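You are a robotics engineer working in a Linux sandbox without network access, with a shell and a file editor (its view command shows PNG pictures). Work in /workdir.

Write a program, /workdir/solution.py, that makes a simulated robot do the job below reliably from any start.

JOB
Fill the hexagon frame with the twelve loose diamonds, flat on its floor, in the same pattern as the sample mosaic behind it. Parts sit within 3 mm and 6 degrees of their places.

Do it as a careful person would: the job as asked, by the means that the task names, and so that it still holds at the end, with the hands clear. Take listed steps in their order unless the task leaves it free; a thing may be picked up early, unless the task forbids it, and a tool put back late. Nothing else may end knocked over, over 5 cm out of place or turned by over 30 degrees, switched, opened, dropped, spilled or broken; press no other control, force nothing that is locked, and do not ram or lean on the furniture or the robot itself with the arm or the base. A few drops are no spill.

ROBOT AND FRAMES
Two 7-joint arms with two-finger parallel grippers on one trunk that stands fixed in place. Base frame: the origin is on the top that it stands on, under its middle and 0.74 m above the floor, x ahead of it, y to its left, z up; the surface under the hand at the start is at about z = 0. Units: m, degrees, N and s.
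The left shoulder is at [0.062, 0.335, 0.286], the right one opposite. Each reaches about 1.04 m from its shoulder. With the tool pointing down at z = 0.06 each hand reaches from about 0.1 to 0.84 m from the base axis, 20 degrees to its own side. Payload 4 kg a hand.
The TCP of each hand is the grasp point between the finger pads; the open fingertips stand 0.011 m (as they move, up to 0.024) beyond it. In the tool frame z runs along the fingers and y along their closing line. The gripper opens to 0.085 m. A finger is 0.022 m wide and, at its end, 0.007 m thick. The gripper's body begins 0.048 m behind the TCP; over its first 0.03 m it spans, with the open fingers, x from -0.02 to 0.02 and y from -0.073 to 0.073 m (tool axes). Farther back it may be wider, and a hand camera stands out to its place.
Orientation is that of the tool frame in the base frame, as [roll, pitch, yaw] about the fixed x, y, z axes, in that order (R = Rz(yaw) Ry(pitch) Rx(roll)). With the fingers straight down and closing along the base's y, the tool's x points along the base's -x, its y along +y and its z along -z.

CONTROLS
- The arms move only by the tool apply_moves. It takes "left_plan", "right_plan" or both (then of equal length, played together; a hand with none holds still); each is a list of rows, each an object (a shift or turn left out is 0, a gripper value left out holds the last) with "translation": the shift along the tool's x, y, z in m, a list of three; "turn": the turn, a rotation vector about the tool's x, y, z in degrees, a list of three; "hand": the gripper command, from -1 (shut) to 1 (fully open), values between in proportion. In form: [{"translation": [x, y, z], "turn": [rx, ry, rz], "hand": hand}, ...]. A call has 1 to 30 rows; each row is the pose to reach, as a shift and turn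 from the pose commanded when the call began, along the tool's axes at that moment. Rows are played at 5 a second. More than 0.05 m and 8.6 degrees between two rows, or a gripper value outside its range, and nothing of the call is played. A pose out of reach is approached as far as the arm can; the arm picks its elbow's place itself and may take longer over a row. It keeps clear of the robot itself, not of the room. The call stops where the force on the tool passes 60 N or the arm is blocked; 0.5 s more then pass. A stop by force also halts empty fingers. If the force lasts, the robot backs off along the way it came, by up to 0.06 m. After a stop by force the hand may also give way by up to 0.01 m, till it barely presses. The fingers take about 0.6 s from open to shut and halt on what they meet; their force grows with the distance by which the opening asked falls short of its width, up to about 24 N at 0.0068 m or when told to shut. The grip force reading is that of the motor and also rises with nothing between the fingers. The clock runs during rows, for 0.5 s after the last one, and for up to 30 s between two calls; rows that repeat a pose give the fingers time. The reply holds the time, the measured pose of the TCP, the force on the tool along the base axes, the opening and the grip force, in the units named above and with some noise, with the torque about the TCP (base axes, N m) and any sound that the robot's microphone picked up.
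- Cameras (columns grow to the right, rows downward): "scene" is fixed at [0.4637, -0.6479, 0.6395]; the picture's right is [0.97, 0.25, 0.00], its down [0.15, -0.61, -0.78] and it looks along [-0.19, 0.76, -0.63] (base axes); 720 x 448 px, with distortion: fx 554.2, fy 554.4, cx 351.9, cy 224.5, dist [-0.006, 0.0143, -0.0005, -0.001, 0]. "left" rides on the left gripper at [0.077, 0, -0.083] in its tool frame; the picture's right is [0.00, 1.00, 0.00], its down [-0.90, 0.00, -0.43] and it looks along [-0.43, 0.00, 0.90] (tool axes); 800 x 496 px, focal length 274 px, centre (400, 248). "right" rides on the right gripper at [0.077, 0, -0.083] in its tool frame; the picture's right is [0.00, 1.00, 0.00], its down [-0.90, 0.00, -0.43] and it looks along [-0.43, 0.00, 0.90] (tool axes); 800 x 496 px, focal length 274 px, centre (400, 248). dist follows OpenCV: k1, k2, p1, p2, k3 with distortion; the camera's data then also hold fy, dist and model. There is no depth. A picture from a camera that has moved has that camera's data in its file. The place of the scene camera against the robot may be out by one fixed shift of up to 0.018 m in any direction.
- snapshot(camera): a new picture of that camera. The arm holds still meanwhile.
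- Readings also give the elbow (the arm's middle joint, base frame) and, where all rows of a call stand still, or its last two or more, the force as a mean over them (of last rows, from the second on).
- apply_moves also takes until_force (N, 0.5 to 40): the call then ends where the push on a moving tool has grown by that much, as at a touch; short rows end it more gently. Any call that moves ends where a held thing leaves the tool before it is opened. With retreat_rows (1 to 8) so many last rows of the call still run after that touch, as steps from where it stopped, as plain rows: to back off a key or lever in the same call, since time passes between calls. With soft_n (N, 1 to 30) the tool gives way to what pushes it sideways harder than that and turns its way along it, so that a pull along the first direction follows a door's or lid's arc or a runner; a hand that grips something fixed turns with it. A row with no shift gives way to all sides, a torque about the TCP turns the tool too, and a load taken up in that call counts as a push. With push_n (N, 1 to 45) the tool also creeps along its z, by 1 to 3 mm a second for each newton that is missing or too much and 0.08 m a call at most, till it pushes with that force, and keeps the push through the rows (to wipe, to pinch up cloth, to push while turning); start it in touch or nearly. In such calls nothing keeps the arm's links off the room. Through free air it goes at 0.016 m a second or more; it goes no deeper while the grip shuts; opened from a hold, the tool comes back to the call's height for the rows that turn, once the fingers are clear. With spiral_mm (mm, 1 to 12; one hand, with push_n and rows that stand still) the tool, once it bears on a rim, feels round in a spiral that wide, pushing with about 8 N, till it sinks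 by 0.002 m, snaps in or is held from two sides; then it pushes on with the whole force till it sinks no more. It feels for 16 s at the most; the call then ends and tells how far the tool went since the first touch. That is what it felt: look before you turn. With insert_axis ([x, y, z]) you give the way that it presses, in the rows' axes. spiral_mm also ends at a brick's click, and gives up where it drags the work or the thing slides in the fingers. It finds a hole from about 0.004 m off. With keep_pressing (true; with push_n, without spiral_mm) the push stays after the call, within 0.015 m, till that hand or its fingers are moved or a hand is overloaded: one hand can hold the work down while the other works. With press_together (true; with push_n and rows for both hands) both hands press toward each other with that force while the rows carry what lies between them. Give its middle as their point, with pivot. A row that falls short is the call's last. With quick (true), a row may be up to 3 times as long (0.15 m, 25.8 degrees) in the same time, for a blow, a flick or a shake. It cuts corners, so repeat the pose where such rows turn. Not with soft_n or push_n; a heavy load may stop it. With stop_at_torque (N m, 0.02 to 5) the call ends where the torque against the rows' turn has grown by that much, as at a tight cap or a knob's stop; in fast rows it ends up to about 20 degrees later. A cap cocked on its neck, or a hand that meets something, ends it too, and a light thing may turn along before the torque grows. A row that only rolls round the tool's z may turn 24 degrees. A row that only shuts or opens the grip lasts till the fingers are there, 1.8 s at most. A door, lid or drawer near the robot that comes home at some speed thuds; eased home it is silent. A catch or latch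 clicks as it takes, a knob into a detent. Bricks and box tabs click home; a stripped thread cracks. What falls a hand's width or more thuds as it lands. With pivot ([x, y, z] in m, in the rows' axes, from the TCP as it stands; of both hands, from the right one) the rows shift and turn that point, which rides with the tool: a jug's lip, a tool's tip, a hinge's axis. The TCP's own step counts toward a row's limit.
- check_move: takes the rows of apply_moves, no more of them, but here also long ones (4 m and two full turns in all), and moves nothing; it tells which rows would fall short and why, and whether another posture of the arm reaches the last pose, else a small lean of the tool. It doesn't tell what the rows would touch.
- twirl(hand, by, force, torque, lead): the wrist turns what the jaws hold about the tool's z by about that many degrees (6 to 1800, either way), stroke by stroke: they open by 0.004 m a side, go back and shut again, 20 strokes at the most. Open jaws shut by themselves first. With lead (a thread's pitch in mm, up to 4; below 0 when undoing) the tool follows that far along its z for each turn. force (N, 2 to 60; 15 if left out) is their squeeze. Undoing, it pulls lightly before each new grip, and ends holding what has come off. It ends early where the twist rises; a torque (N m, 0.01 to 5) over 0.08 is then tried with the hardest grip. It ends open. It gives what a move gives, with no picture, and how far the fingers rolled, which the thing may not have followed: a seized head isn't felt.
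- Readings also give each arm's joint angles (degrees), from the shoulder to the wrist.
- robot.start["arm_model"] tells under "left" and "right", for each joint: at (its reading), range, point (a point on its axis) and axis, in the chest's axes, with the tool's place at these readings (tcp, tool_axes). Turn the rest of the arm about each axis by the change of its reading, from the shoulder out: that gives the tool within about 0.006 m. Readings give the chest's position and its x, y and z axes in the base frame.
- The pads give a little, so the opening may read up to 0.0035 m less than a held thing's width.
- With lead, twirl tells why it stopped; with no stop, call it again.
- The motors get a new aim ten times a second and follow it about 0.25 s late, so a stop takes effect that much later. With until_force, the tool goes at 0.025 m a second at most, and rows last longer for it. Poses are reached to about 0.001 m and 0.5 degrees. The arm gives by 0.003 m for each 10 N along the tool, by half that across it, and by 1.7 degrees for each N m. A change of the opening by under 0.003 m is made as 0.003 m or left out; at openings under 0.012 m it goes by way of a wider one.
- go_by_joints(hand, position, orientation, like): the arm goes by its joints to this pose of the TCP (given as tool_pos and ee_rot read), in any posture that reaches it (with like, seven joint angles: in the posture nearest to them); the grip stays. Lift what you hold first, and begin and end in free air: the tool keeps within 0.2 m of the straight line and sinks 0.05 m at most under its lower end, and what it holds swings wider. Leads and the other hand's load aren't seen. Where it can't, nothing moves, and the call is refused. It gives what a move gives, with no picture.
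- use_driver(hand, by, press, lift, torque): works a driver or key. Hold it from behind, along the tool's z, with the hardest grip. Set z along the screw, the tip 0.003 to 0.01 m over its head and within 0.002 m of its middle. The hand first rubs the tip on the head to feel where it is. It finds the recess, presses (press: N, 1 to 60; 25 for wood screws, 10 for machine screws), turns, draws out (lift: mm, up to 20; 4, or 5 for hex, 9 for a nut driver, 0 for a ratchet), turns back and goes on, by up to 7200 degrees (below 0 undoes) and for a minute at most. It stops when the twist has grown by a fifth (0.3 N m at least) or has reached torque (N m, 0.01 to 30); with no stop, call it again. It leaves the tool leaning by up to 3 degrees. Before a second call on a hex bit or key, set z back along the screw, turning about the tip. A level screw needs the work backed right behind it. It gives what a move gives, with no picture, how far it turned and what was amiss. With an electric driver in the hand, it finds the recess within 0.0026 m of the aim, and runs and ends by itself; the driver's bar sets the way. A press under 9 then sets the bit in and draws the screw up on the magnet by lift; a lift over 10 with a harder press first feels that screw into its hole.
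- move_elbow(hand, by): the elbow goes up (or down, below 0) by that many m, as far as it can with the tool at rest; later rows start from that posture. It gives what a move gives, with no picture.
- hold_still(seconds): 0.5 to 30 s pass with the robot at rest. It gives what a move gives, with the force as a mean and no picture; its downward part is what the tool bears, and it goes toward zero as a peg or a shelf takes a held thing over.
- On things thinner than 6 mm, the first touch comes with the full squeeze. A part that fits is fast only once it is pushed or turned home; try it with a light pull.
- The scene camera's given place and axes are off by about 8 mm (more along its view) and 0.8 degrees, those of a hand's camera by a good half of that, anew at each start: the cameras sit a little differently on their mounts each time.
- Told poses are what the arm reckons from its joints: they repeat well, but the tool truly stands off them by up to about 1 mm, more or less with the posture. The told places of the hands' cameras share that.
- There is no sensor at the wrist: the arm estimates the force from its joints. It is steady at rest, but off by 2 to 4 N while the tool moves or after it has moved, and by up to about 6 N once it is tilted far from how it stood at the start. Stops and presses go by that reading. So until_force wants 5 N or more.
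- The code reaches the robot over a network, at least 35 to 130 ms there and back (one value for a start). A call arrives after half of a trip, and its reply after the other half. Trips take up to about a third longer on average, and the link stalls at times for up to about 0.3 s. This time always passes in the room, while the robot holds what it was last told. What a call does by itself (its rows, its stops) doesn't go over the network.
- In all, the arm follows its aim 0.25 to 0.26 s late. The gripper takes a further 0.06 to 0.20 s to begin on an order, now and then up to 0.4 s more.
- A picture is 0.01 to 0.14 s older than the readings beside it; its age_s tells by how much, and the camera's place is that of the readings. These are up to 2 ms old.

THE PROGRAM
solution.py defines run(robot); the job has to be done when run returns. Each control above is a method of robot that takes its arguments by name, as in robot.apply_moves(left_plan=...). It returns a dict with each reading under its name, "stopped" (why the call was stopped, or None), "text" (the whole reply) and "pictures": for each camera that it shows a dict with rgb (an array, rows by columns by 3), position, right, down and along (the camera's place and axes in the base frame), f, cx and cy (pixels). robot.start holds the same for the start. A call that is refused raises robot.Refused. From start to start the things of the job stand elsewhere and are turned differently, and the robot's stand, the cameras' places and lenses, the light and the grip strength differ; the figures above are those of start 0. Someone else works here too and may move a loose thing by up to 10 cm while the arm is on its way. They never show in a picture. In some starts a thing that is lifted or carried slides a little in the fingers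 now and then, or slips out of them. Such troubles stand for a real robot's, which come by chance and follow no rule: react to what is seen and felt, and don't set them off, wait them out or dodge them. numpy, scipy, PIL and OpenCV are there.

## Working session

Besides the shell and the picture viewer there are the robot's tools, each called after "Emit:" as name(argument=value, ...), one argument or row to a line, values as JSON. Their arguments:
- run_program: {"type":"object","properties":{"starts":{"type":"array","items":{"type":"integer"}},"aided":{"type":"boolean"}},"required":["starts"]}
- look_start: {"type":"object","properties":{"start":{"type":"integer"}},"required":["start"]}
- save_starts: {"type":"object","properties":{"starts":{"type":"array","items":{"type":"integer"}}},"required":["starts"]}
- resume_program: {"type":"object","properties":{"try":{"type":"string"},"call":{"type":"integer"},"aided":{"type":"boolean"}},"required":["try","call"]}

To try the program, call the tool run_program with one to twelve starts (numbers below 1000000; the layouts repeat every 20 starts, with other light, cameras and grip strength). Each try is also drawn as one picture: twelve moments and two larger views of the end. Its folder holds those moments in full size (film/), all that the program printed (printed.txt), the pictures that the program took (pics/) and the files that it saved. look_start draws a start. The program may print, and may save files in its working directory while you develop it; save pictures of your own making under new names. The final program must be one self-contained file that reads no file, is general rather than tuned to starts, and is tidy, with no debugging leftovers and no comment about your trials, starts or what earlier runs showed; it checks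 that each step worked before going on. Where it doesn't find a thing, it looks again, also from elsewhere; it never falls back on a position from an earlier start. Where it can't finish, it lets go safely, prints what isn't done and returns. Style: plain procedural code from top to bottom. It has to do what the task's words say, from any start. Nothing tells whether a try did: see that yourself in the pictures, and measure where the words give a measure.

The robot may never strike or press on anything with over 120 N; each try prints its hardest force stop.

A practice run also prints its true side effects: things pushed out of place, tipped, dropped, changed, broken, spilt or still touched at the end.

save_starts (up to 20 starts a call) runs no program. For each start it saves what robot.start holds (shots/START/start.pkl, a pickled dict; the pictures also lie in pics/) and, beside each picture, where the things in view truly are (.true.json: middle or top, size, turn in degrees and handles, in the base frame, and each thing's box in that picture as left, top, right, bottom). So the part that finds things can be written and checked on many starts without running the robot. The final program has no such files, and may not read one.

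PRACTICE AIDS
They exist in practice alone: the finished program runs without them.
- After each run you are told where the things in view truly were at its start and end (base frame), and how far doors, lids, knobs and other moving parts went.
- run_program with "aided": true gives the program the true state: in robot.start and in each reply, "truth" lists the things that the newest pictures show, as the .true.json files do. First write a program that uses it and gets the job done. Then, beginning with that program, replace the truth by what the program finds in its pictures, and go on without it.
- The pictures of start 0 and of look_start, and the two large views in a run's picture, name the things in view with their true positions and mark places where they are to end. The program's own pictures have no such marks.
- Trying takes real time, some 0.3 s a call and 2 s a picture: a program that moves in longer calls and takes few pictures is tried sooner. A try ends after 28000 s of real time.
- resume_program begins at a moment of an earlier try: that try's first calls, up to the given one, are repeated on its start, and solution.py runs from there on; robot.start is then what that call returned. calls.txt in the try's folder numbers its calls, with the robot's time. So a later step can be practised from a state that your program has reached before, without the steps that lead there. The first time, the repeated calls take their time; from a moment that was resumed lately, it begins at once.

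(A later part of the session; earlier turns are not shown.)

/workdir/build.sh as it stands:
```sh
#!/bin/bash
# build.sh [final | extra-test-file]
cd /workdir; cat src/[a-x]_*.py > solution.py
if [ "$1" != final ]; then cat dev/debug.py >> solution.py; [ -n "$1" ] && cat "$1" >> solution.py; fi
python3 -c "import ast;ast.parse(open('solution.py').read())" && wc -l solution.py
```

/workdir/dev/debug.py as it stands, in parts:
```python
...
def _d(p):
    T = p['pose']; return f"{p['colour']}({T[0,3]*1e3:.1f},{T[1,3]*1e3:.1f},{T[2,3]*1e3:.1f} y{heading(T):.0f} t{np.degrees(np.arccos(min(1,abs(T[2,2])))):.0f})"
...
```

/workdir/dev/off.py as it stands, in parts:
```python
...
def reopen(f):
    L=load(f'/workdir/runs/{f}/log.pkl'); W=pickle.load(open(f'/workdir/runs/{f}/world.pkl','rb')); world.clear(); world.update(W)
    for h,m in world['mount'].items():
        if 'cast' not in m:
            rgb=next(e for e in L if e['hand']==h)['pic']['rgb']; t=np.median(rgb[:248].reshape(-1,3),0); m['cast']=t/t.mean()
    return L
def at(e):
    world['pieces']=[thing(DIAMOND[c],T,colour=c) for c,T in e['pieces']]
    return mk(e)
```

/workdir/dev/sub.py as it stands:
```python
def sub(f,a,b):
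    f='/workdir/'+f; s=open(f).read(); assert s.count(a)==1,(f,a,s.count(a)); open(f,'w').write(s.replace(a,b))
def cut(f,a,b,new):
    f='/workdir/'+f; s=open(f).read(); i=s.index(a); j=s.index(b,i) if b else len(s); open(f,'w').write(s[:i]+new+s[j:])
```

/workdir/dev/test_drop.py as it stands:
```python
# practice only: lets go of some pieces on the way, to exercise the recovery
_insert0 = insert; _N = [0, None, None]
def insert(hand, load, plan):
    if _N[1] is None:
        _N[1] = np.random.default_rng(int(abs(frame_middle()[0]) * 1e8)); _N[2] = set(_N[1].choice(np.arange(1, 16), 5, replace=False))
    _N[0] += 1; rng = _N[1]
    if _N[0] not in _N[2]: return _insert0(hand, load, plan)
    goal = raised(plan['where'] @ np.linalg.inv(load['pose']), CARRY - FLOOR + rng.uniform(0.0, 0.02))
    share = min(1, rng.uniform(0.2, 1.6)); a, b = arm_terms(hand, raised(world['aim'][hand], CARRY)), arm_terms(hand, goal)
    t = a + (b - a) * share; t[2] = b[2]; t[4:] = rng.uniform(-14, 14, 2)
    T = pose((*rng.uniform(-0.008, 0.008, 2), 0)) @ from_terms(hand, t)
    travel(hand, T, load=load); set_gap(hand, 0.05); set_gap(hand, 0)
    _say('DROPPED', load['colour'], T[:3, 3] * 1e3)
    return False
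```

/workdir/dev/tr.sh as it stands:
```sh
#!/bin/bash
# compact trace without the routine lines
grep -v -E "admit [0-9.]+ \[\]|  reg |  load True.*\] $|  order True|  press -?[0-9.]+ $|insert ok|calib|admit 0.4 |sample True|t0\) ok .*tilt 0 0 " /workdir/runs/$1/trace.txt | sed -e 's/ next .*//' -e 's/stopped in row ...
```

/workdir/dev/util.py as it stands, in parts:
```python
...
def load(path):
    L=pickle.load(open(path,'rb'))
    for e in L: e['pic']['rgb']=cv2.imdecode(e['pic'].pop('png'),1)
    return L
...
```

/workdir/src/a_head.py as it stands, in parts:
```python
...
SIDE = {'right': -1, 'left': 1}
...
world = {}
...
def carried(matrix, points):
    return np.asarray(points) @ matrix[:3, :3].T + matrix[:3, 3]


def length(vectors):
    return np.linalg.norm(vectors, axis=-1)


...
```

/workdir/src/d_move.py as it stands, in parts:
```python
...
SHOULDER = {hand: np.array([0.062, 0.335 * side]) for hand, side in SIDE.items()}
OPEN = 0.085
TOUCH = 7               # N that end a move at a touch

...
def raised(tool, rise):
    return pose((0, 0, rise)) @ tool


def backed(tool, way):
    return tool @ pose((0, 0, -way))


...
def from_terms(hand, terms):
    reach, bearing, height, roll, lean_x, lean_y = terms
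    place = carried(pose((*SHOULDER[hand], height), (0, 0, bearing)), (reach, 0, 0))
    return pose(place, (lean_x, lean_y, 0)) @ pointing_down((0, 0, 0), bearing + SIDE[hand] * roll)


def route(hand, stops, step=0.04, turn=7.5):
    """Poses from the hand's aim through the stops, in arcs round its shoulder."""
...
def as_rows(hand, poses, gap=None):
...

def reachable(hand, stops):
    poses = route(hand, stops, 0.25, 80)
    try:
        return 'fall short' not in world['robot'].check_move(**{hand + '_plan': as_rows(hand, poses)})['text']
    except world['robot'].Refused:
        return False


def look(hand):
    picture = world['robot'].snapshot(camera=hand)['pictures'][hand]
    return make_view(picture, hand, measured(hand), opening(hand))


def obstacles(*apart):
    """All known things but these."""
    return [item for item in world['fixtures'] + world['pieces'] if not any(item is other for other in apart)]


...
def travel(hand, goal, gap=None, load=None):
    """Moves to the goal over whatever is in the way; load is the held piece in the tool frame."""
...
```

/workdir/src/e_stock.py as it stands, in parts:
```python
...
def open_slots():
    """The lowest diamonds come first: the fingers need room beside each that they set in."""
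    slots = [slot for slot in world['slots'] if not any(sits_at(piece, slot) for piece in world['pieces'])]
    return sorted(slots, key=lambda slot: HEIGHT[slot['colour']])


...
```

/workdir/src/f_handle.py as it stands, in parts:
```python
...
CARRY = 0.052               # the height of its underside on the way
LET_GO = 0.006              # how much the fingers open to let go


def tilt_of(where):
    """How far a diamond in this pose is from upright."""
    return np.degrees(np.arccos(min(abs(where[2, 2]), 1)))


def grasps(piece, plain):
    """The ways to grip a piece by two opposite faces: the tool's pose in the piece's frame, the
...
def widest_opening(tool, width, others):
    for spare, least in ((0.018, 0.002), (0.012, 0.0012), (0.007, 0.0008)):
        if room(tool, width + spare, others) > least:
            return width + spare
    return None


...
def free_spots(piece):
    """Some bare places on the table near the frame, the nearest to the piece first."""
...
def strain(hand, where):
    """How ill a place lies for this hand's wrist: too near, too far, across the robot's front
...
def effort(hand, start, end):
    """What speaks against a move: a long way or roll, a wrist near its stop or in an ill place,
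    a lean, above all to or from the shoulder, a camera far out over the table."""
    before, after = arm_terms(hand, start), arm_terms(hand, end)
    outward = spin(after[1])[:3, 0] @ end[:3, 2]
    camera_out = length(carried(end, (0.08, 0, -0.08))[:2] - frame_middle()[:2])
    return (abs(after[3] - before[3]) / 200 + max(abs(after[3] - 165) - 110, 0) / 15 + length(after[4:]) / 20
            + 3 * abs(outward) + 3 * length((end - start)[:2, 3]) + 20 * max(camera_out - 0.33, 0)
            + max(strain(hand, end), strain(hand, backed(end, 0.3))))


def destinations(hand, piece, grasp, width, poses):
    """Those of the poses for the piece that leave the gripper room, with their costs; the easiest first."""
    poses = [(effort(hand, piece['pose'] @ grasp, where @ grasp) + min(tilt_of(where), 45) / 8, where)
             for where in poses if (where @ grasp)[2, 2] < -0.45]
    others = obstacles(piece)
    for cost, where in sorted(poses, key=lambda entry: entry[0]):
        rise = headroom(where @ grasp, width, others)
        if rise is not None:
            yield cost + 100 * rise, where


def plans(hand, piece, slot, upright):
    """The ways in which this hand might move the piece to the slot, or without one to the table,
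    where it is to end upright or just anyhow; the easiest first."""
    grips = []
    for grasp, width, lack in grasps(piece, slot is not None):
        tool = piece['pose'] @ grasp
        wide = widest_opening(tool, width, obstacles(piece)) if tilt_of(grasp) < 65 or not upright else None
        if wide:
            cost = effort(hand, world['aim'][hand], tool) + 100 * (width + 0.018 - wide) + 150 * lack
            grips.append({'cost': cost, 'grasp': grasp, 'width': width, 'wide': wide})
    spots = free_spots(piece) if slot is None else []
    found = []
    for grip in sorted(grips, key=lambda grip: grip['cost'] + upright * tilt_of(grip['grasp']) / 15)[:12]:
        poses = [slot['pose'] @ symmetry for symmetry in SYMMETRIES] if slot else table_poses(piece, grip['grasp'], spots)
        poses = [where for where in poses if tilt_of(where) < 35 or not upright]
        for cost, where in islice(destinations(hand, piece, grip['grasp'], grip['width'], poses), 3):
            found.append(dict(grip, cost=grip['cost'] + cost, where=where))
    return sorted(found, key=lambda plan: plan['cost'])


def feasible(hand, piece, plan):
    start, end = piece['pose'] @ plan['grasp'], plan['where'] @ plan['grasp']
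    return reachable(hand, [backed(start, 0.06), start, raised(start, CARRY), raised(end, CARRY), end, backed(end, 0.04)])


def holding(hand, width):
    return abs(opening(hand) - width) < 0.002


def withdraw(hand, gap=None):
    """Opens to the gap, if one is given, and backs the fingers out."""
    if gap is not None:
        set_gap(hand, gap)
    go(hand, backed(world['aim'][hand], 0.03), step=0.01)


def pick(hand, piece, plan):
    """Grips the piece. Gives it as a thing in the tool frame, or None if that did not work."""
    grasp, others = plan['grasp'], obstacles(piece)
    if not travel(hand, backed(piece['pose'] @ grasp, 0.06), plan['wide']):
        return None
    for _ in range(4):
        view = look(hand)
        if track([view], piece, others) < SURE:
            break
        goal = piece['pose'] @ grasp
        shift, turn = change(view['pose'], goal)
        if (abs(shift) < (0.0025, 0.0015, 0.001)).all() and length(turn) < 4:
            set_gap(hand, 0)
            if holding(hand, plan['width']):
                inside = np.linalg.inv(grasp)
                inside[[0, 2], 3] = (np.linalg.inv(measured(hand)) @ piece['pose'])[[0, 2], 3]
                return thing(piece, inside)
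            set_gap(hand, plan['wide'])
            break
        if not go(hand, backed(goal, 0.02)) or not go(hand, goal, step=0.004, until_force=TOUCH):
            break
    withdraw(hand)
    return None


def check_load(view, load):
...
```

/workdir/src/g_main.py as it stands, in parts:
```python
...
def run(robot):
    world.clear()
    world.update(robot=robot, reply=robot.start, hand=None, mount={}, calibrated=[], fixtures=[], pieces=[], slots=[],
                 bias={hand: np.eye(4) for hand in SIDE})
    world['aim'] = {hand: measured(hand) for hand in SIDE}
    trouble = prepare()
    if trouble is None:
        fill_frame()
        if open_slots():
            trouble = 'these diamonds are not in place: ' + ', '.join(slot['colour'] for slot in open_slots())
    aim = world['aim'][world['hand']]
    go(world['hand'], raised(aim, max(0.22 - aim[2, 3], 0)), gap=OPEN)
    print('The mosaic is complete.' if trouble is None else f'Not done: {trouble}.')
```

```bash
cd /workdir; dev/tr.sh 014_start8 220 | head -50; echo ......; dev/tr.sh 014_start8 220 | tail -8
```

```text
[90s #15] DROPPED beige [356.19  19.51  82.99]
[105s #19]   admit 0.6 ['beige(353.1,16.3,23.0 y118 t9)0.73']
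[105s #19] stock [354.55  18.08  61.82] missing [] open 12 cpu 6
[113s #19]   elbow [76.1, 35.4, 40.5, 100.8, -27.7, 54.2, -78.8] [64.1, 32.0, 21.5, 100.3, -14.6, 50.4, -90.8] [ 0.11 -0.01  0.32]
[122s #21] pick right beige(352.7,16.1,23.0 y120 t9) ok ['be0.83/0.6', 'be0.78/0.3'] gap 0.0288 0.0469 tilt 9 0 resid 0 roll 261 247
[129s #22] set_down 0.0288 [ 355.4 -111.5   30.2] [  0.37  37.3    0.03 247.3    0.19   0.12] [ 42.  35.   8. 122. -12.  24. -55.]
[144s #26]   admit 0.6 ['beige(355.7,-112.1,8.0 y120 t0)0.67']
[144s #26] stock [ 355.54 -111.81    9.63] missing [] open 12 cpu 6
[152s #26]   elbow [7.9, 27.7, -38.5, 115.4, 24.2, 44.8, 96.5] [37.3, 22.2, 1.5, 116.4, -0.9, 41.3, 121.9] [0.16 0.02 0.06]
[276s #46]   elbow [78.9, 32.8, 33.0, 107.8, -23.7, 46.4, 0.5] [73.7, 31.5, 25.3, 107.6, -18.1, 44.9, -4.9] [0.02 0.03 0.02]
[313s #52]   short right [ 407.32 -107.98  108.81] at [ 418.9 -159.1  109.3]  8 (right hand): the held thing left the tool; the comma [-0.3, 2.6, -0.4] 0.0 [ 38  26  12 115   0  36  59]
[317s #52] DROPPED gold [ 407.32 -107.98  108.81]
[334s #56]   admit 0.6 ['gold(431.7,-161.5,14.5 y-73 t90)0.83']
[334s #56] stock [ 420.71 -161.49   84.96] missing [] open 6 cpu 5
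[340s #56]   elbow [62.4, 33.4, 54.4, 112.2, -34.4, 52.3, -69.5] [46.8, 27.1, 30.2, 111.6, -18.5, 46.0, -85.7] [0.07 0.05 0.02]
[369s #60]   short right [ 497.31 -176.98   72.47] at [ 485.3 -156.3  112.2]  9 (right hand): the force on the tool passed its limit  [-0.2, 0.6, -1.8] 0.0413 [  7  67 -12  50  -8 108  13]
[369s #60] pick right gold(431.7,-161.5,14.5 y-73 t90) FAILED [] gap 0.0413 0.0409 tilt 52 45 resid 0 roll 174 90
[386s #64] stock [ 431.75 -161.51   14.5 ] missing [] open 5 cpu 1
[388s #64]   elbow [-2.3, 32.2, -38.3, 107.9, 26.0, 48.8, 96.0] [13.1, 27.5, -15.5, 108.5, 10.0, 45.2, 111.2] [ 0.09  0.17 -0.1 ]
[395s #64]   short right [ 497.26 -177.03   72.47] at [ 476.9 -174.7  133.8]  22 (right hand): the arm was blocked (forearm on someth [-0.4, 0.8, -0.4] 0.0413 [ 13  62   6  55 -20 109  34]
[395s #64] pick right gold(431.7,-161.5,14.5 y-74 t90) FAILED [] gap 0.0413 0.0409 tilt 52 45 resid 0 roll 174 90
[412s #68] stock [ 431.72 -161.52   14.5 ] missing [] open 5 cpu 1
[414s #68]   elbow [54.8, 30.9, 43.8, 110.2, -27.8, 49.7, -76.5] [42.5, 27.4, 25.5, 109.8, -16.1, 46.1, -88.2] [ 0.35  0.01 -0.14]
[421s #68]   short right [ 497.18 -177.05   72.47] at [ 475.8 -175.1  133.8]  22 (right hand): the arm was blocked (forearm on someth [-0.3, -0.3, -1.9] 0.0408 [  7  62  -8  55 -11 107   7]
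[421s #68] pick right gold(431.6,-161.5,14.5 y-74 t90) FAILED [] gap 0.0408 0.0409 tilt 52 45 resid 0 roll 174 90
[437s #72] stock [ 431.64 -161.5    14.5 ] missing [] open 5 cpu 1
[440s #72]   elbow [-1.3, 31.7, -36.6, 107.9, 24.9, 48.5, 97.0] [19.7, 26.7, -6.3, 108.8, 4.2, 44.7, 116.8] [ 0.19 -0.14 -0.4 ]
[446s #72]   short right [ 497.4  -176.96   72.47] at [ 490.6 -175.1  131. ]  22 (right hand): the arm was blocked (hand on something [-1.1, 0.1, -0.3] 0.0408 [ 15  64  14  50 -24 113  37]
[446s #72] pick right gold(431.8,-161.6,14.5 y-73 t90) FAILED [] gap 0.0408 0.0409 tilt 52 45 resid 0 roll 174 90
[462s #76] stock [ 431.83 -161.56   14.5 ] missing [] open 5 cpu 1
[465s #76]   elbow [60.6, 34.2, 53.5, 110.2, -34.4, 53.2, -70.1] [44.0, 27.7, 27.6, 109.7, -17.4, 46.6, -87.0] [0.14 0.39 0.28]
[472s #76]   short right [ 497.25 -177.2    72.47] at [ 477.1 -175.8  132.4]  22 (right hand): the arm was blocked (forearm on someth [-0.5, 1.0, -2.1] 0.0413 [  8  62  -6  55 -12 107   7]
[472s #76] pick right gold(431.7,-161.6,14.5 y-74 t90) FAILED [] gap 0.0413 0.0409 tilt 52 45 resid 0 roll 174 90
[487s #80] stock [ 431.74 -161.56   14.5 ] missing [] open 5 cpu 1
[489s #80]   elbow [0.4, 30.9, -33.9, 108.1, 22.7, 47.7, 99.1] [4.4, 29.5, -27.9, 108.2, 18.5, 46.6, 103.1] [ 0.14 -0.03 -0.2 ]
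[495s #80]   short right [ 497.4  -176.93   72.47] at [ 489.2 -173.8  131.9]  22 (right hand): the arm was blocked (forearm on someth [-1.0, 1.0, -0.8] 0.0408 [  9  64  -3  51 -14 110  29]
[495s #80] pick right gold(431.8,-161.4,14.5 y-73 t90) FAILED [] gap 0.0408 0.0409 tilt 52 45 resid 0 roll 174 90
[512s #84] stock [ 431.85 -161.44   14.5 ] missing [] open 5 cpu 1
[514s #84]   elbow [48.0, 28.8, 33.5, 109.7, -21.3, 47.8, -83.1] [41.3, 27.4, 23.8, 109.4, -15.1, 46.3, -89.1] [0.29 0.08 0.14]
[520s #84]   short right [ 497.27 -177.09   72.47] at [ 489.7 -176.1  132.2]  22 (right hand): the arm was blocked (forearm on someth [-0.2, 0.0, -1.1] 0.0403 [  7  64  -9  51 -10 109   6]
[520s #84] pick right gold(431.7,-161.5,14.5 y-74 t90) FAILED [] gap 0.0403 0.0409 tilt 52 45 resid 0 roll 174 90
[535s #88] stock [ 431.73 -161.52   14.5 ] missing [] open 5 cpu 1
[538s #88]   elbow [-2.1, 32.0, -37.8, 108.0, 25.7, 48.6, 96.2] [16.0, 27.0, -11.2, 108.7, 7.3, 44.9, 113.8] [ 0.08 -0.07 -0.02]
[544s #88]   short right [ 497.34 -177.01   72.47] at [ 489.8 -174.2  131.8]  22 (right hand): the arm was blocked (hand on something [-2.6, 0.9, -0.6] 0.0403 [ 14  64  10  50 -22 112  34]
[544s #88] pick right gold(431.8,-161.5,14.5 y-73 t90) FAILED [] gap 0.0403 0.0409 tilt 52 45 resid 0 roll 174 90
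[560s #92] stock [ 431.79 -161.53   14.5 ] missing [] open 5 cpu 1
[563s #92]   elbow [57.5, 32.2, 48.1, 110.2, -30.6, 51.0, -73.5] [47.9, 28.6, 33.2, 109.8, -20.7, 47.5, -83.3] [ 0.15 -0.12  0.26]
[570s #92]   short right [ 497.19 -177.07   72.47] at [ 477.7 -174.8  132.8]  22 (right hand): the arm was blocked (forearm on someth [-1.5, -0.1, -1.1] 0.0408 [  9  62  -2  55 -14 108   9]
[570s #92] pick right gold(431.6,-161.5,14.5 y-74 t90) FAILED [] gap 0.0408 0.0409 tilt 52 45 resid 0 roll 174 90
[585s #96] stock [ 431.65 -161.55   14.5 ] missing [] open 5 cpu 1
......
[985s #160]   elbow [2.9, 30.1, -30.2, 108.1, 20.1, 47.2, 101.6] [10.0, 28.1, -19.8, 108.3, 12.8, 45.8, 108.5] [-0.04  0.12  0.2 ]
[992s #160]   short right [ 497.28 -177.05   72.46] at [ 477.6 -174.5  133.7]  22 (right hand): the arm was blocked (forearm on someth [-0.5, 0.6, -0.1] 0.0408 [ 11  62   2  55 -17 109  32]
[992s #160] pick right gold(431.7,-161.5,14.5 y-74 t90) FAILED [] gap 0.0408 0.0409 tilt 52 45 resid 0 roll 174 90
[1009s #164] stock [ 431.74 -161.52   14.49] missing [] open 5 cpu 1
[1011s #164]   elbow [51.1, 29.6, 38.0, 110.0, -23.9, 48.4, -80.4] [47.7, 28.6, 32.8, 109.9, -20.5, 47.4, -83.7] [ 0.02 -0.11 -0.42]
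[1017s #164]   short right [ 497.26 -176.96   72.46] at [ 489.1 -174.2  132.5]  22 (right hand): the arm was blocked (forearm on someth [-0.4, 0.7, -2.1] 0.0408 [  9  64  -2  50 -14 110  10]
[1017s #164] pick right gold(431.7,-161.5,14.5 y-74 t90) FAILED [] gap 0.0408 0.0409 tilt 52 45 resid 0 roll 174 90
[1033s #168] stock [ 431.71 -161.46   14.49] missing [] open 5 cpu 1
```

```bash
cd /workdir; dev/tr.sh 014_start15 200 | head -75; grep calib runs/014_start15/trace.txt | cut -c1-200 | head -4
```

```text
[84s #12] bring_in left
[119s #19]   elbow [31.7, 33.4, 35.4, 86.1, -20.1, 67.0, -138.0] [28.1, 32.3, 29.1, 86.1, -16.3, 66.0, -141.1] [-0.06  0.2   0.16]
[137s #21] DROPPED beige [304.68 -34.62  92.55]
[155s #25]   admit 0.6 ['beige(318.0,-24.3,8.0 y117 t0)0.84']
[155s #25] stock [308.15 -31.89  71.96] missing [] open 12 cpu 6
[164s #25]   elbow [21.6, 41.6, -54.0, 102.0, 39.5, 57.3, 85.0] [43.8, 30.9, -16.9, 102.7, 11.5, 47.9, 110.2] [-0.02 -0.3  -0.22]
[234s #33] bring_in right
[264s #37]   elbow [26.9, 48.2, -45.5, 87.3, 37.7, 60.8, 70.6] [41.8, 40.8, -17.4, 87.9, 14.2, 53.5, 88.7] [0.18 0.17 0.32]
[264s #37]   unreachable right [[0.63, 81.81, 0.03, 162.08], [0.53, 60.64, 0.08, 90.63]]
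[284s #37] bring_in left
[284s #37]   unreachable left [[0.1, -28.08, 0.03, 127.81], [0.33, -39.31, 0.08, 189.32]]
[304s #37] bring_in right
[304s #37]   unreachable right [[0.63, 81.81, 0.03, 162.08], [0.35, 52.05, 0.07, 172.05]]
[329s #37] bring_in left
[329s #37]   unreachable left [[0.1, -28.08, 0.03, 127.81], [0.45, -61.79, 0.07, 121.79]]
[353s #37] bring_in right
[353s #37]   unreachable right [[0.63, 81.81, 0.03, 162.08], [0.35, 52.05, 0.07, 172.05]]
[376s #37]   short left [425.73 125.   220.  ] at [427.92 127.33 221.5 ] None [0.6, 0.9, 0.7] 0.0848 [  3  24 -36  98  16  63  46]
[376s #37] bring_in left
[376s #37]   unreachable left [[0.1, -28.08, 0.03, 127.81], [0.45, -61.79, 0.07, 121.79]]
[400s #39] DROPPED gold [331.07  40.66  93.54]
[418s #43]   admit 0.6 ['gold(332.8,47.9,22.5 y180 t0)0.88']
[418s #43] stock [332.54  45.65  67.78] missing [] open 9 cpu 2
[422s #43]   elbow [12.6, 34.4, -48.9, 110.2, 33.5, 50.8, 88.5] [29.0, 27.3, -23.5, 110.9, 15.2, 44.8, 106.2] [ 0.15 -0.09 -0.26]
[441s #46] set_down 0.0288 [474.61  42.44  29.  ] [  0.51 -35.34   0.03 125.2   -0.3   -0.1 ] [33. 46. -2. 94.  2. 40. 54.]
[459s #50]   admit 0.6 ['beige(474.6,35.3,8.0 y120 t0)0.87']
[459s #50] stock [474.66  37.23   8.55] missing [] open 10 cpu 6
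[466s #50]   elbow [58.2, 40.7, 38.5, 90.0, -28.1, 59.1, -80.6] [49.1, 37.9, 22.7, 89.5, -16.5, 55.8, -90.6] [ 0.43 -0.13 -0.08]
[485s #53] set_down 0.0288 [295.19 -61.88  37.9 ] [  0.46 -59.56   0.04 269.73   0.19  -0.12] [ 65.  41.   9. 104. -10.  36. -80.]
[502s #57]   admit 0.6 ['gold(295.1,-61.9,12.5 y-0 t0)0.76']
[502s #57] stock [294.96 -62.07  12.81] missing [] open 10 cpu 7
[510s #57]   elbow [30.1, 39.8, -45.8, 98.7, 33.4, 55.8, 91.2] [43.9, 33.4, -22.4, 99.2, 15.6, 50.2, 106.8] [-0.    0.23  0.04]
[525s #59] DROPPED beige [370.48  62.87  92.1 ]
[544s #63]   admit 0.6 ['beige(354.9,59.5,22.9 y110 t10)0.85']
[544s #63] stock [367.18  60.21  72.15] missing [] open 10 cpu 7
[552s #63]   elbow [69.7, 30.2, 40.6, 109.9, -25.9, 49.2, -78.2] [51.5, 26.6, 14.4, 109.2, -9.2, 45.2, -94.7] [ 0.17  0.01 -0.12]
[564s #65] pick left beige(355.1,60.5,22.9 y110 t10) ok ['be0.86/0.4', 'be0.89/0.7'] gap 0.0288 0.0469 tilt 10 0 resid 0 roll 183 191
[572s #66] set_down 0.0288 [455.82  -2.14  29.3 ] [  0.52 -40.57   0.03 190.53   0.04  -0.14] [ 36.  47.  -6.  91.   7.  42. -16.]
[590s #70]   admit 0.6 ['beige(455.2,-3.1,8.0 y120 t0)0.88']
[590s #70] stock [455.01  -1.79   8.44] missing [] open 10 cpu 7
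[598s #70]   elbow [16.7, 44.9, -41.4, 86.0, 32.2, 61.3, 95.6] [28.5, 39.5, -19.2, 86.5, 14.6, 56.3, 109.2] [ 0.   -0.09  0.1 ]
[640s #74] bring_in right
[640s #74]   unreachable right [[0.63, 81.81, 0.03, 162.08], [0.53, 60.64, 0.08, 90.63]]
[655s #74]   short left [425.73 125.   220.  ] at [425.23 124.92 215.7 ] None [2.3, 1.0, 1.0] 0.0853 [  4  25 -37  98  17  63  45]
[655s #74] bring_in left
[655s #74]   unreachable left [[0.1, -28.08, 0.03, 127.81], [0.33, -39.31, 0.08, 189.32]]
[666s #74]   short left [140.14 778.16 340.  ] at [193.84 733.46 336.8 ] None [-0.4, -0.4, 0.3] 0.0853 [-67  16   6  82  -2  82  62]
[674s #74] bring_in right
[674s #74]   unreachable right [[0.63, 81.81, 0.03, 162.08], [0.56, 42.09, 0.07, 162.09]]
[699s #74]   short left [425.73 125.   220.  ] at [423.42 126.51 216.3 ] None [-0.1, -0.5, -1.1] 0.0853 [  3  25 -37  98  16  63  45]
[699s #74] bring_in left
[699s #74]   unreachable left [[0.1, -28.08, 0.03, 127.81], [0.36, -12.3, 0.07, 132.3]]
[724s #74] bring_in right
[724s #74]   unreachable right [[0.63, 81.81, 0.03, 162.08], [0.56, 42.09, 0.07, 162.09]]
[748s #74] bring_in left
[748s #74]   unreachable left [[0.1, -28.08, 0.03, 127.81], [0.36, -12.3, 0.07, 132.3]]
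[773s #76] DROPPED gold [309.04  18.44  91.45]
[791s #80]   admit 0.6 ['gold(286.1,-49.8,14.5 y25 t90)0.88', 'gold(293.0,-85.0,12.5 y1 t0)0.85']
[791s #80] stock [306.91  14.31  66.29] missing [] open 9 cpu 8
[801s #80]   elbow [14.8, 38.6, -56.3, 108.6, 39.3, 55.0, 83.1] [42.9, 26.5, -12.2, 109.7, 7.7, 44.8, 113.3] [-0.24  0.07  0.16]
[820s #80] bring_in right
[820s #80]   unreachable right [[0.63, 81.81, 0.03, 162.08], [0.53, 60.64, 0.08, 90.63]]
[835s #80]   short left [425.73 125.   220.  ] at [424.13 124.91 216.6 ] None [1.4, 0.4, 0.5] 0.0853 [  3  25 -37  98  17  63  45]
[835s #80] bring_in left
[835s #80]   unreachable left [[0.1, -28.08, 0.03, 127.81], [0.33, -39.31, 0.08, 189.32]]
[853s #80] bring_in right
[853s #80]   unreachable right [[0.63, 81.81, 0.03, 162.08], [0.37, 65.34, 0.07, 155.34]]
[877s #80] bring_in left
[877s #80]   unreachable left [[0.1, -28.08, 0.03, 127.81], [0.36, -12.3, 0.07, 132.3]]
[899s #80]   short right [ 425.73 -125.    220.  ] at [ 428.9 -125.9  219.9] None [1.4, -1.5, -0.1] 0.0853 [  3  25 -37  98  17  63  45]
[899s #80] bring_in right
[899s #80]   unreachable right [[0.63, 81.81, 0.03, 162.08], [0.37, 65.34, 0.07, 155.34]]
[924s #80]   short left [425.73 125.   220.  ] at [428.43 126.03 221.3 ] None [1.2, 0.5, -0.1] 0.0853 [  3  25 -36  97  16  64  46]
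[924s #80] bring_in left
[924s #80]   unreachable left [[0.1, -28.08, 0.03, 127.81], [0.36, -12.3, 0.07, 132.3]]
[59s #12] calib right True [1.18 0.02 3.43] [-0.15 -0.    0.08] frame [334.92  98.02   0.  ] 0.01 bias [0. 0.]
[100s #18] calib left True [ 4.2   0.89 -0.75] [-0.05  0.21  0.04] frame [334.92  98.02   0.  ] 0.01 bias [-0.15  0.2 ]
```

```bash
cd /workdir; ls runs/014_start8/film shots/8 shots/8/pics 2>/dev/null | head -40; grep -n "force\|blocked" runs/014_start8/calls.txt | head -5
```

```text
runs/014_start8/film:
00_0s.png
01_39s.png
02_86s.png
03_127s.png
04_181s.png
05_253s.png
06_315s.png
07_446s.png
08_622s.png
09_773s.png
10_916s.png
11_1035s.png

shots/8:
pics
start.pkl

shots/8/pics:
000_left.json
000_left.png
000_left.true.json
000_right.json
000_right.png
000_right.true.json
000_scene.json
000_scene.png
000_scene.true.json
```

View /workdir/runs/014_start8/film.png

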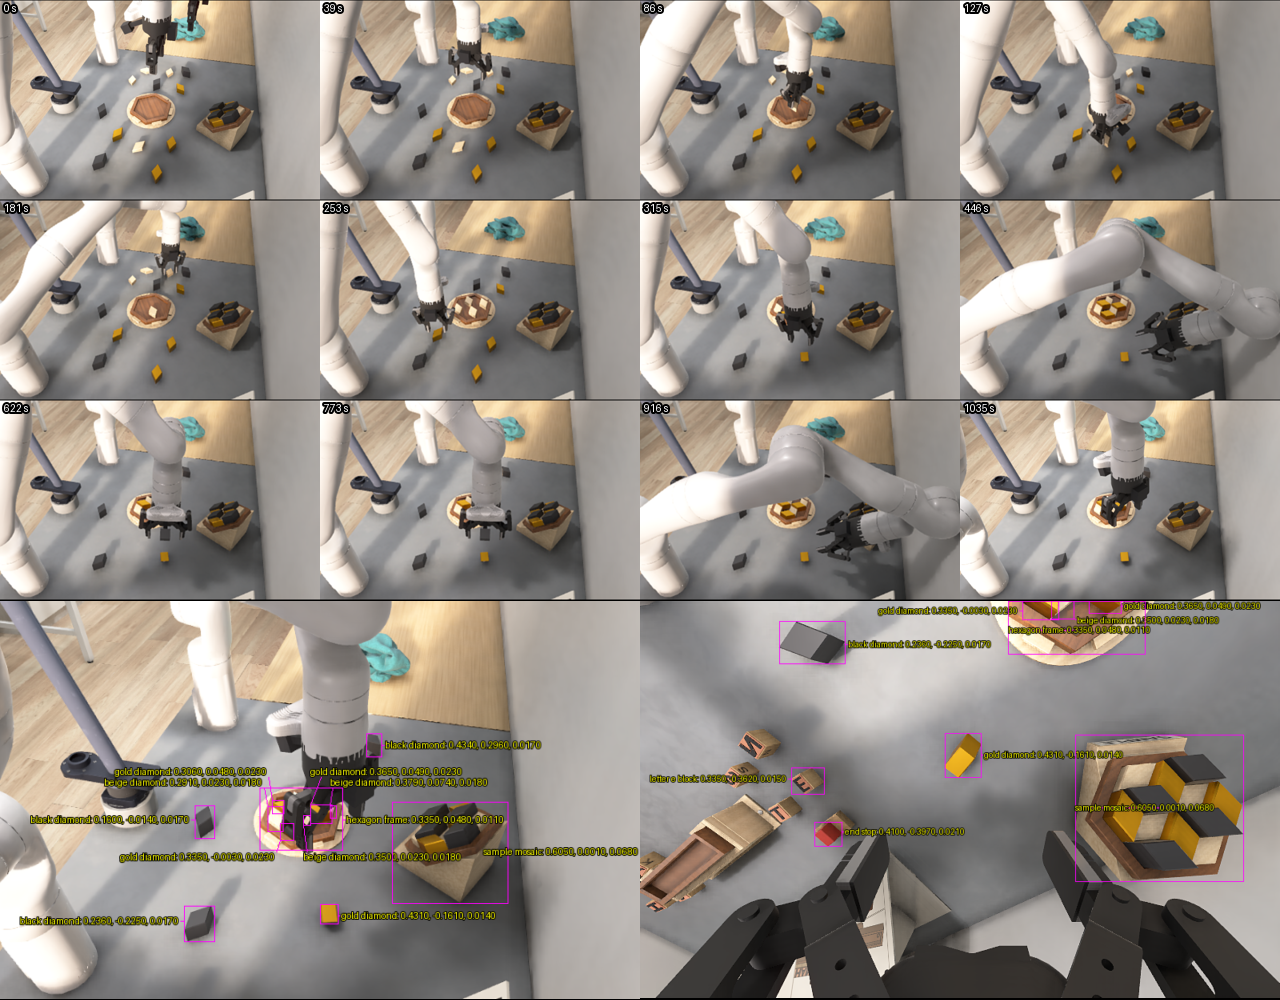

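```bash
cd /workdir; grep -h "short.* None" runs/0{07,08,09,10,11,14}_*/trace.txt | grep -v "374.0\|373.9" | awk '{$1="";$2="";print}' | cut -c1-60 | sed 's/ at .*//' | sort | uniq -c | sort -rn | head
cat > /tmp/t.py <<'E'
import glob,json,numpy as np,re,cv2,pickle
ims=[]
for n in range(20):
    d=f'/workdir/shots/{n}'; D={}
    for f in glob.glob(d+'/**/*.true.json',recursive=True):
        J=json.load(open(f)); J=J if isinstance(J,list) else J.get('things',J)
        for t in J: D[(t['name'],tuple(t['centre']))]=t
    fr=[np.array(k[1]) for k in D if 'frame' in k[0]][0]; di=np.array([k[1] for k in D if 'diamond' in k[0]])
    print(n,fr[:2],'minL %.3f minR %.3f'%tuple(np.linalg.norm(di[:,:2]-(0.062,s*.335),axis=1).min() for s in(1,-1)),'rel',(di[:,:2]-fr[:2]).min(0).round(2),(di[:,:2]-fr[:2]).max(0).round(2),'minx',di[:,0].min())
    if n in(0,7,8,15):
        p=pickle.load(open(d+'/start.pkl','rb'))['pictures']['scene']; im=p['rgb'][:,:,::-1].copy()
        R=np.c_[p['right'],p['down'],p['along']]
        def P(x): c=(np.array(x)-p['position'])@R; return (int(p['cx']+p['f']*c[0]/c[2]),int(p['cy']+p['f']*c[1]/c[2]))
        for dx,c in((.35,(0,255,0)),(.40,(0,0,255)),(.45,(255,0,0))): cv2.line(im,P((fr[0]+dx,-.4,0)),P((fr[0]+dx,.6,0)),c,1)
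        ims.append(im)
cv2.imwrite('/workdir/dev/m.jpg',np.vstack([np.hstack(ims[:2]),np.hstack(ims[2:])]))
E
python3 /tmp/t.py
```

```text
     32   short left [425.73 125. 220. ]
     12   short right [ 425.73 -125. 220. ]
      9   short left [140.14 778.16 340. ]
      8   short right [ 140.14 -778.16 340. ]
      1   short right [548.12 242.54 200. ]
      1   short right [548.11 242.54 200. ]
      1   short right [548.05 242.47 200. ]
      1   short right [531.74 254.01 220. ]
      1   short right [531.71 253.99 220. ]
      1   short right [531.65 253.91 220. ]
0 [0.285 0.048] minL 0.172 minR 0.158 rel [-0.17 -0.28] [0.15 0.29] minx 0.117
1 [ 0.285 -0.002] minL 0.224 minR 0.142 rel [-0.15 -0.27] [0.17 0.28] minx 0.135
2 [ 0.285 -0.002] minL 0.166 minR 0.174 rel [-0.2  -0.28] [0.15 0.28] minx 0.089
3 [ 0.285 -0.002] minL 0.142 minR 0.156 rel [-0.16 -0.2 ] [0.15 0.27] minx 0.128
4 [ 0.335 -0.002] minL 0.167 minR 0.163 rel [-0.16 -0.26] [0.14 0.27] minx 0.179
5 [ 0.285 -0.002] minL 0.163 minR 0.215 rel [-0.19 -0.28] [0.13 0.28] minx 0.093
6 [0.285 0.048] minL 0.119 minR 0.225 rel [-0.21 -0.25] [0.15 0.28] minx 0.075
7 [ 0.285 -0.002] minL 0.217 minR 0.134 rel [-0.2  -0.22] [0.19 0.25] minx 0.086
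8 [0.335 0.048] minL 0.204 minR 0.206 rel [-0.18 -0.27] [0.11 0.25] minx 0.16
9 [ 0.335 -0.002] minL 0.176 minR 0.207 rel [-0.18 -0.21] [0.14 0.25] minx 0.153
10 [ 0.285 -0.002] minL 0.125 minR 0.160 rel [-0.16 -0.26] [0.15 0.27] minx 0.127
11 [ 0.335 -0.002] minL 0.230 minR 0.138 rel [-0.19 -0.28] [0.2  0.28] minx 0.142
12 [0.335 0.048] minL 0.173 minR 0.209 rel [-0.2  -0.23] [0.15 0.25] minx 0.132
13 [0.335 0.048] minL 0.169 minR 0.203 rel [-0.21 -0.25] [0.13 0.28] minx 0.129
14 [0.335 0.048] minL 0.137 minR 0.276 rel [-0.23 -0.27] [0.12 0.25] minx 0.104
15 [0.335 0.098] minL 0.102 minR 0.260 rel [-0.19 -0.21] [0.14 0.26] minx 0.141
16 [0.285 0.098] minL 0.121 minR 0.297 rel [-0.17 -0.21] [0.16 0.25] minx 0.113
17 [ 0.285 -0.002] minL 0.126 minR 0.151 rel [-0.17 -0.24] [0.18 0.28] minx 0.111
18 [0.335 0.048] minL 0.151 minR 0.254 rel [-0.19 -0.22] [0.18 0.25] minx 0.145
19 [ 0.285 -0.002] minL 0.200 minR 0.134 rel [-0.17 -0.26] [0.18 0.25] minx 0.113
```

View /workdir/dev/m.jpg

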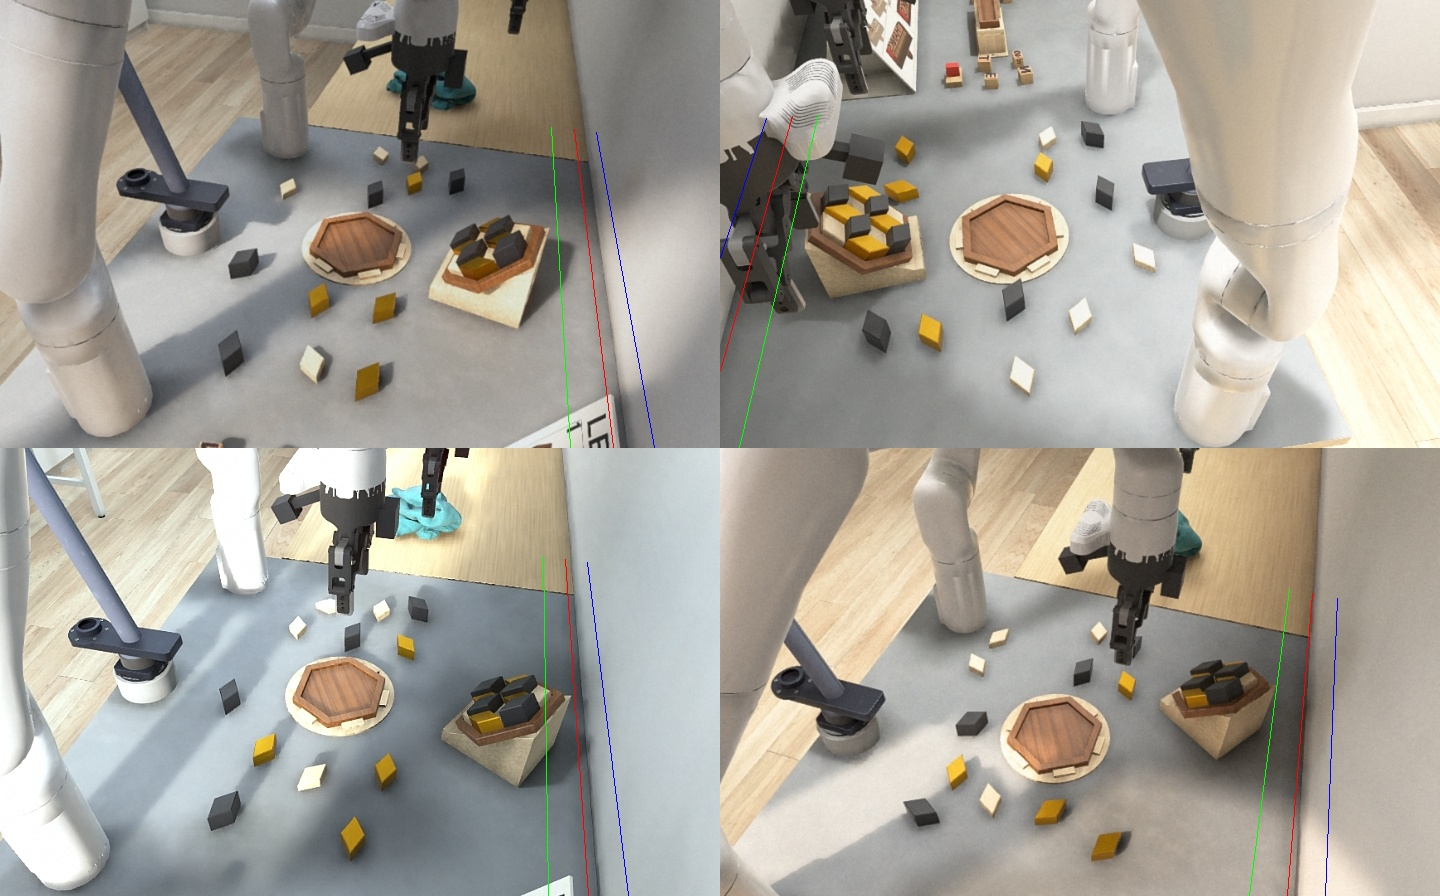

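```bash
cd /workdir; cat > /tmp/e.py <<'E'
exec(open('/workdir/dev/sub.py').read())
sub('src/d_move.py','''OPEN = 0.085
''','''SHOULDER_HEIGHT = 0.286
WRIST = 0.31            # how far the wrist is behind the TCP
DEPTH = 0.37            # how far beyond the frame's middle the hand may go: behind the sample is a wall
OPEN = 0.085
''')
cut('src/d_move.py','def reachable(','def look(','''def suits(hand, tool):
    """Whether the wrist is within the arm's span and off the other shoulder, and all keeps off the wall."""
    wrist, camera_end = carried(tool, [(0, 0, -WRIST), (0.1, 0, -0.09)])
    farthest = max(tool[0, 3] + 0.07, wrist[0] + 0.06, camera_end[0])
    return (0.24 < length(wrist - (*SHOULDER[hand], SHOULDER_HEIGHT)) < 0.73
            and length(wrist[:2] - SHOULDER[hand] * (1, -1)) > 0.115
            and ('frame' not in world or farthest < world['frame']['pose'][0, 3] + DEPTH))


def reachable(hand, stops):
    if not all(suits(hand, stop) for stop in stops):
        return False
    poses = route(hand, stops, 0.25, 80)
    try:
        return 'fall short' not in world['robot'].check_move(**{hand + '_plan': as_rows(hand, poses)})['text']
    except world['robot'].Refused:
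        return False


''')
sub('src/f_handle.py',"+ max(strain(hand, end), strain(hand, backed(end, 0.3))))","+ strain(hand, backed(end, WRIST)))")
sub('src/f_handle.py',"for where in poses if (where @ grasp)[2, 2] < -0.45]","for where in poses if (where @ grasp)[2, 2] < -0.45 and suits(hand, where @ grasp)]")
cut('src/f_handle.py','def plans(','    spots = free_spots(piece) if','''def bad_record(hand, tool):
    """What has gone wrong with grasps like this one; from RULED_OUT on it is not tried again."""
    return sum(weight for which, tried, weight in world['snags'] if which == hand
               and length((tool - tried)[:3, 3]) < 0.012 and abs(tool - tried)[:3, :3].max() < 0.17)


def plans(hand, piece, slot, upright):
    """The ways in which this hand might move the piece to the slot, or without one to the table,
    where it is to end upright or just anyhow; the easiest first."""
    grips = []
    for grasp, width, lack in grasps(piece, slot is not None):
        tool = piece['pose'] @ grasp
        record = bad_record(hand, tool)
        if upright and tilt_of(grasp) > 65 or record >= RULED_OUT or not suits(hand, tool) or not suits(hand, backed(tool, 0.06)):
            continue
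        wide = widest_opening(tool, width, obstacles(piece))
        if wide:
            cost = effort(hand, world['aim'][hand], tool) + 100 * (width + 0.018 - wide) + 150 * lack + record
            grips.append({'cost': cost, 'grasp': grasp, 'width': width, 'wide': wide})
''')
cut('src/f_handle.py','def feasible(','def holding(','''def feasible(hand, piece, plan):
    """Whether the arm can go the plan's whole way. A grasp that it cannot reach is ruled out."""
    start, end = piece['pose'] @ plan['grasp'], plan['where'] @ plan['grasp']
    if bad_record(hand, start) >= RULED_OUT:
        return False
    stops = [backed(start, 0.06), start, raised(start, CARRY), raised(end, CARRY), end, backed(end, 0.04)]
    if reachable(hand, stops):
        return True
    if not reachable(hand, stops[:3]):
        world['snags'].append((hand, start, RULED_OUT))
    return False


''')
sub('src/f_handle.py','''LET_GO = 0.006              # how much the fingers open to let go
''','''LET_GO = 0.006              # how much the fingers open to let go
RULED_OUT = 9               # the bad record at which a grasp is given up; one miss counts 3
''')
sub('src/f_handle.py','''    if not travel(hand, backed(piece['pose'] @ grasp, 0.06), plan['wide']):
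        return None
''','''    if not travel(hand, backed(piece['pose'] @ grasp, 0.06), plan['wide']):
        world['snags'].append((hand, piece['pose'] @ grasp, RULED_OUT))
        return None
''')
sub('src/f_handle.py','''            break
    withdraw(hand)
    return None
''','''            break
    world['snags'].append((hand, piece['pose'] @ grasp, 3))
    withdraw(hand)
    return None
''')
sub('src/g_main.py',"pieces=[], slots=[],\n                 bias=","pieces=[], slots=[],\n                 snags=[], bias=")
E
python3 /tmp/e.py; cat > /tmp/t.py <<'E'
exec(open('/workdir/dev/off.py').read())
exec(open('/workdir/dev/debug.py').read().split("def _wrap")[0])
def show(run,n,xy):
    L=reopen(run); at(L[n]); world['snags']=[]
    world['aim']={h:from_terms(h,(0.42,-30*SIDE[h],0.13,120,0,0)) for h in SIDE}
    p=min(world['pieces'],key=lambda p:length(p['pose'][:2,3]-xy)); print(_d(p))
    s=[s for s in open_slots() if s['colour']==p['colour']][0]
    for h in SIDE:
      for sl,up in ((s,True),(None,True),(None,False)):
        t=time.time(); P=plans(h,p,sl,up); print(h,sl is not None,up,len(P),round(time.time()-t,1),[(round(q['cost'],1),round(tilt_of(p['pose']@q['grasp'])),round(tilt_of(q['where']@q['grasp'])),round(tilt_of(q['where'])),backed(p['pose']@q['grasp'],.31)[:3,3].round(2).tolist()) for q in P[:7:3]])
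show('014_start15',37,(0.152,0.287)); show('014_start8',62,(.43,-.16))
E
python3 /tmp/t.py
```

```text
beige(151.5,287.2,8.0 y70 t0)
right True True 0 0.0 []
right False True 36 1.2 [(np.float64(6.7), 15, 15, 0, [0.17, 0.2, 0.33]), (np.float64(7.1), 15, 15, 0, [0.17, 0.2, 0.33]), (np.float64(7.3), 15, 15, 0, [0.17, 0.21, 0.33])]
right False False 36 1.2 [(np.float64(6.7), 15, 15, 0, [0.17, 0.2, 0.33]), (np.float64(7.1), 15, 15, 0, [0.17, 0.2, 0.33]), (np.float64(7.3), 15, 15, 0, [0.17, 0.21, 0.33])]
left True True 0 0.0 []
left False True 36 1.2 [(np.float64(7.0), 30, 30, 0, [0.18, 0.12, 0.3]), (np.float64(7.6), 30, 30, 0, [0.18, 0.12, 0.3]), (np.float64(7.9), 45, 45, 0, [0.33, 0.44, 0.25])]
left False False 36 1.2 [(np.float64(7.0), 30, 30, 0, [0.18, 0.12, 0.3]), (np.float64(7.6), 30, 30, 0, [0.18, 0.12, 0.3]), (np.float64(7.9), 45, 45, 0, [0.33, 0.44, 0.25])]
gold(431.7,-161.5,14.5 y-73 t90)
right True True 0 0.0 []
right False True 6 0.2 [(np.float64(11.4), 41, 45, 15, [0.32, -0.35, 0.27]), (np.float64(14.2), 41, 45, 15, [0.32, -0.35, 0.27])]
right False False 36 1.6 [(np.float64(6.0), 0, 0, 90, [0.43, -0.16, 0.35]), (np.float64(6.5), 0, 0, 90, [0.43, -0.16, 0.35]), (np.float64(6.5), 0, 0, 90, [0.43, -0.16, 0.35])]
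left True True 0 0.0 []
left False True 6 0.3 [(np.float64(11.3), 52, 45, 0, [0.24, -0.35, 0.23]), (np.float64(11.6), 52, 45, 0, [0.24, -0.35, 0.23])]
left False False 36 1.3 [(np.float64(6.9), 0, 0, 90, [0.43, -0.16, 0.35]), (np.float64(7.3), 0, 0, 90, [0.43, -0.16, 0.35]), (np.float64(7.4), 0, 0, 90, [0.43, -0.17, 0.35])]
```

```bash
cd /workdir; cat > /tmp/e.py <<'E'
exec(open('/workdir/dev/sub.py').read())
cut('src/d_move.py','def suits(','def reachable(','''def suits(hand, tool):
    """Whether the wrist is within the arm's span and off the other shoulder, and the hand
    neither comes near the wall nor leans out over the things beside the work."""
    wrist, camera_end = carried(tool, [(0, 0, -WRIST), (0.1, 0, -0.09)])
    if 'frame' in world:
        middle = world['frame']['pose'][:2, 3]
        if (max(tool[0, 3] + 0.07, wrist[0] + 0.06, camera_end[0]) > middle[0] + DEPTH
                or length(wrist[:2] - middle) > max(0.38, length(tool[:2, 3] - middle) + 0.03)):
            return False
    return (0.24 < length(wrist - (*SHOULDER[hand], SHOULDER_HEIGHT)) < 0.73
            and length(wrist[:2] - SHOULDER[hand] * (1, -1)) > 0.115)


''')
E
python3 /tmp/e.py; python3 /tmp/t.py | cut -c1-200; ./build.sh dev/test_drop.py
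```

```text
beige(151.5,287.2,8.0 y70 t0)
right True True 0 0.0 []
right False True 36 1.2 [(np.float64(6.7), 15, 15, 0, [0.17, 0.2, 0.33]), (np.float64(7.1), 15, 15, 0, [0.17, 0.2, 0.33]), (np.float64(7.3), 15, 15, 0, [0.17, 0.21, 0.33])]
right False False 36 1.1 [(np.float64(6.7), 15, 15, 0, [0.17, 0.2, 0.33]), (np.float64(7.1), 15, 15, 0, [0.17, 0.2, 0.33]), (np.float64(7.3), 15, 15, 0, [0.17, 0.21, 0.33])]
left True True 0 0.0 []
left False True 36 1.1 [(np.float64(7.0), 30, 30, 0, [0.18, 0.12, 0.3]), (np.float64(7.6), 30, 30, 0, [0.18, 0.12, 0.3]), (np.float64(7.9), 30, 30, 0, [0.18, 0.12, 0.3])]
left False False 36 1.1 [(np.float64(7.0), 30, 30, 0, [0.18, 0.12, 0.3]), (np.float64(7.6), 30, 30, 0, [0.18, 0.12, 0.3]), (np.float64(7.9), 30, 30, 0, [0.18, 0.12, 0.3])]
gold(431.7,-161.5,14.5 y-73 t90)
right True True 0 0.0 []
right False True 0 0.1 []
right False False 36 1.3 [(np.float64(6.0), 0, 0, 90, [0.43, -0.16, 0.35]), (np.float64(6.5), 0, 0, 90, [0.43, -0.16, 0.35]), (np.float64(6.5), 0, 0, 90, [0.43, -0.16, 0.35])]
left True True 0 0.0 []
left False True 0 0.1 []
left False False 36 1.2 [(np.float64(6.9), 0, 0, 90, [0.43, -0.16, 0.35]), (np.float64(7.3), 0, 0, 90, [0.43, -0.16, 0.35]), (np.float64(7.4), 0, 0, 90, [0.43, -0.17, 0.35])]
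1524 solution.py
```

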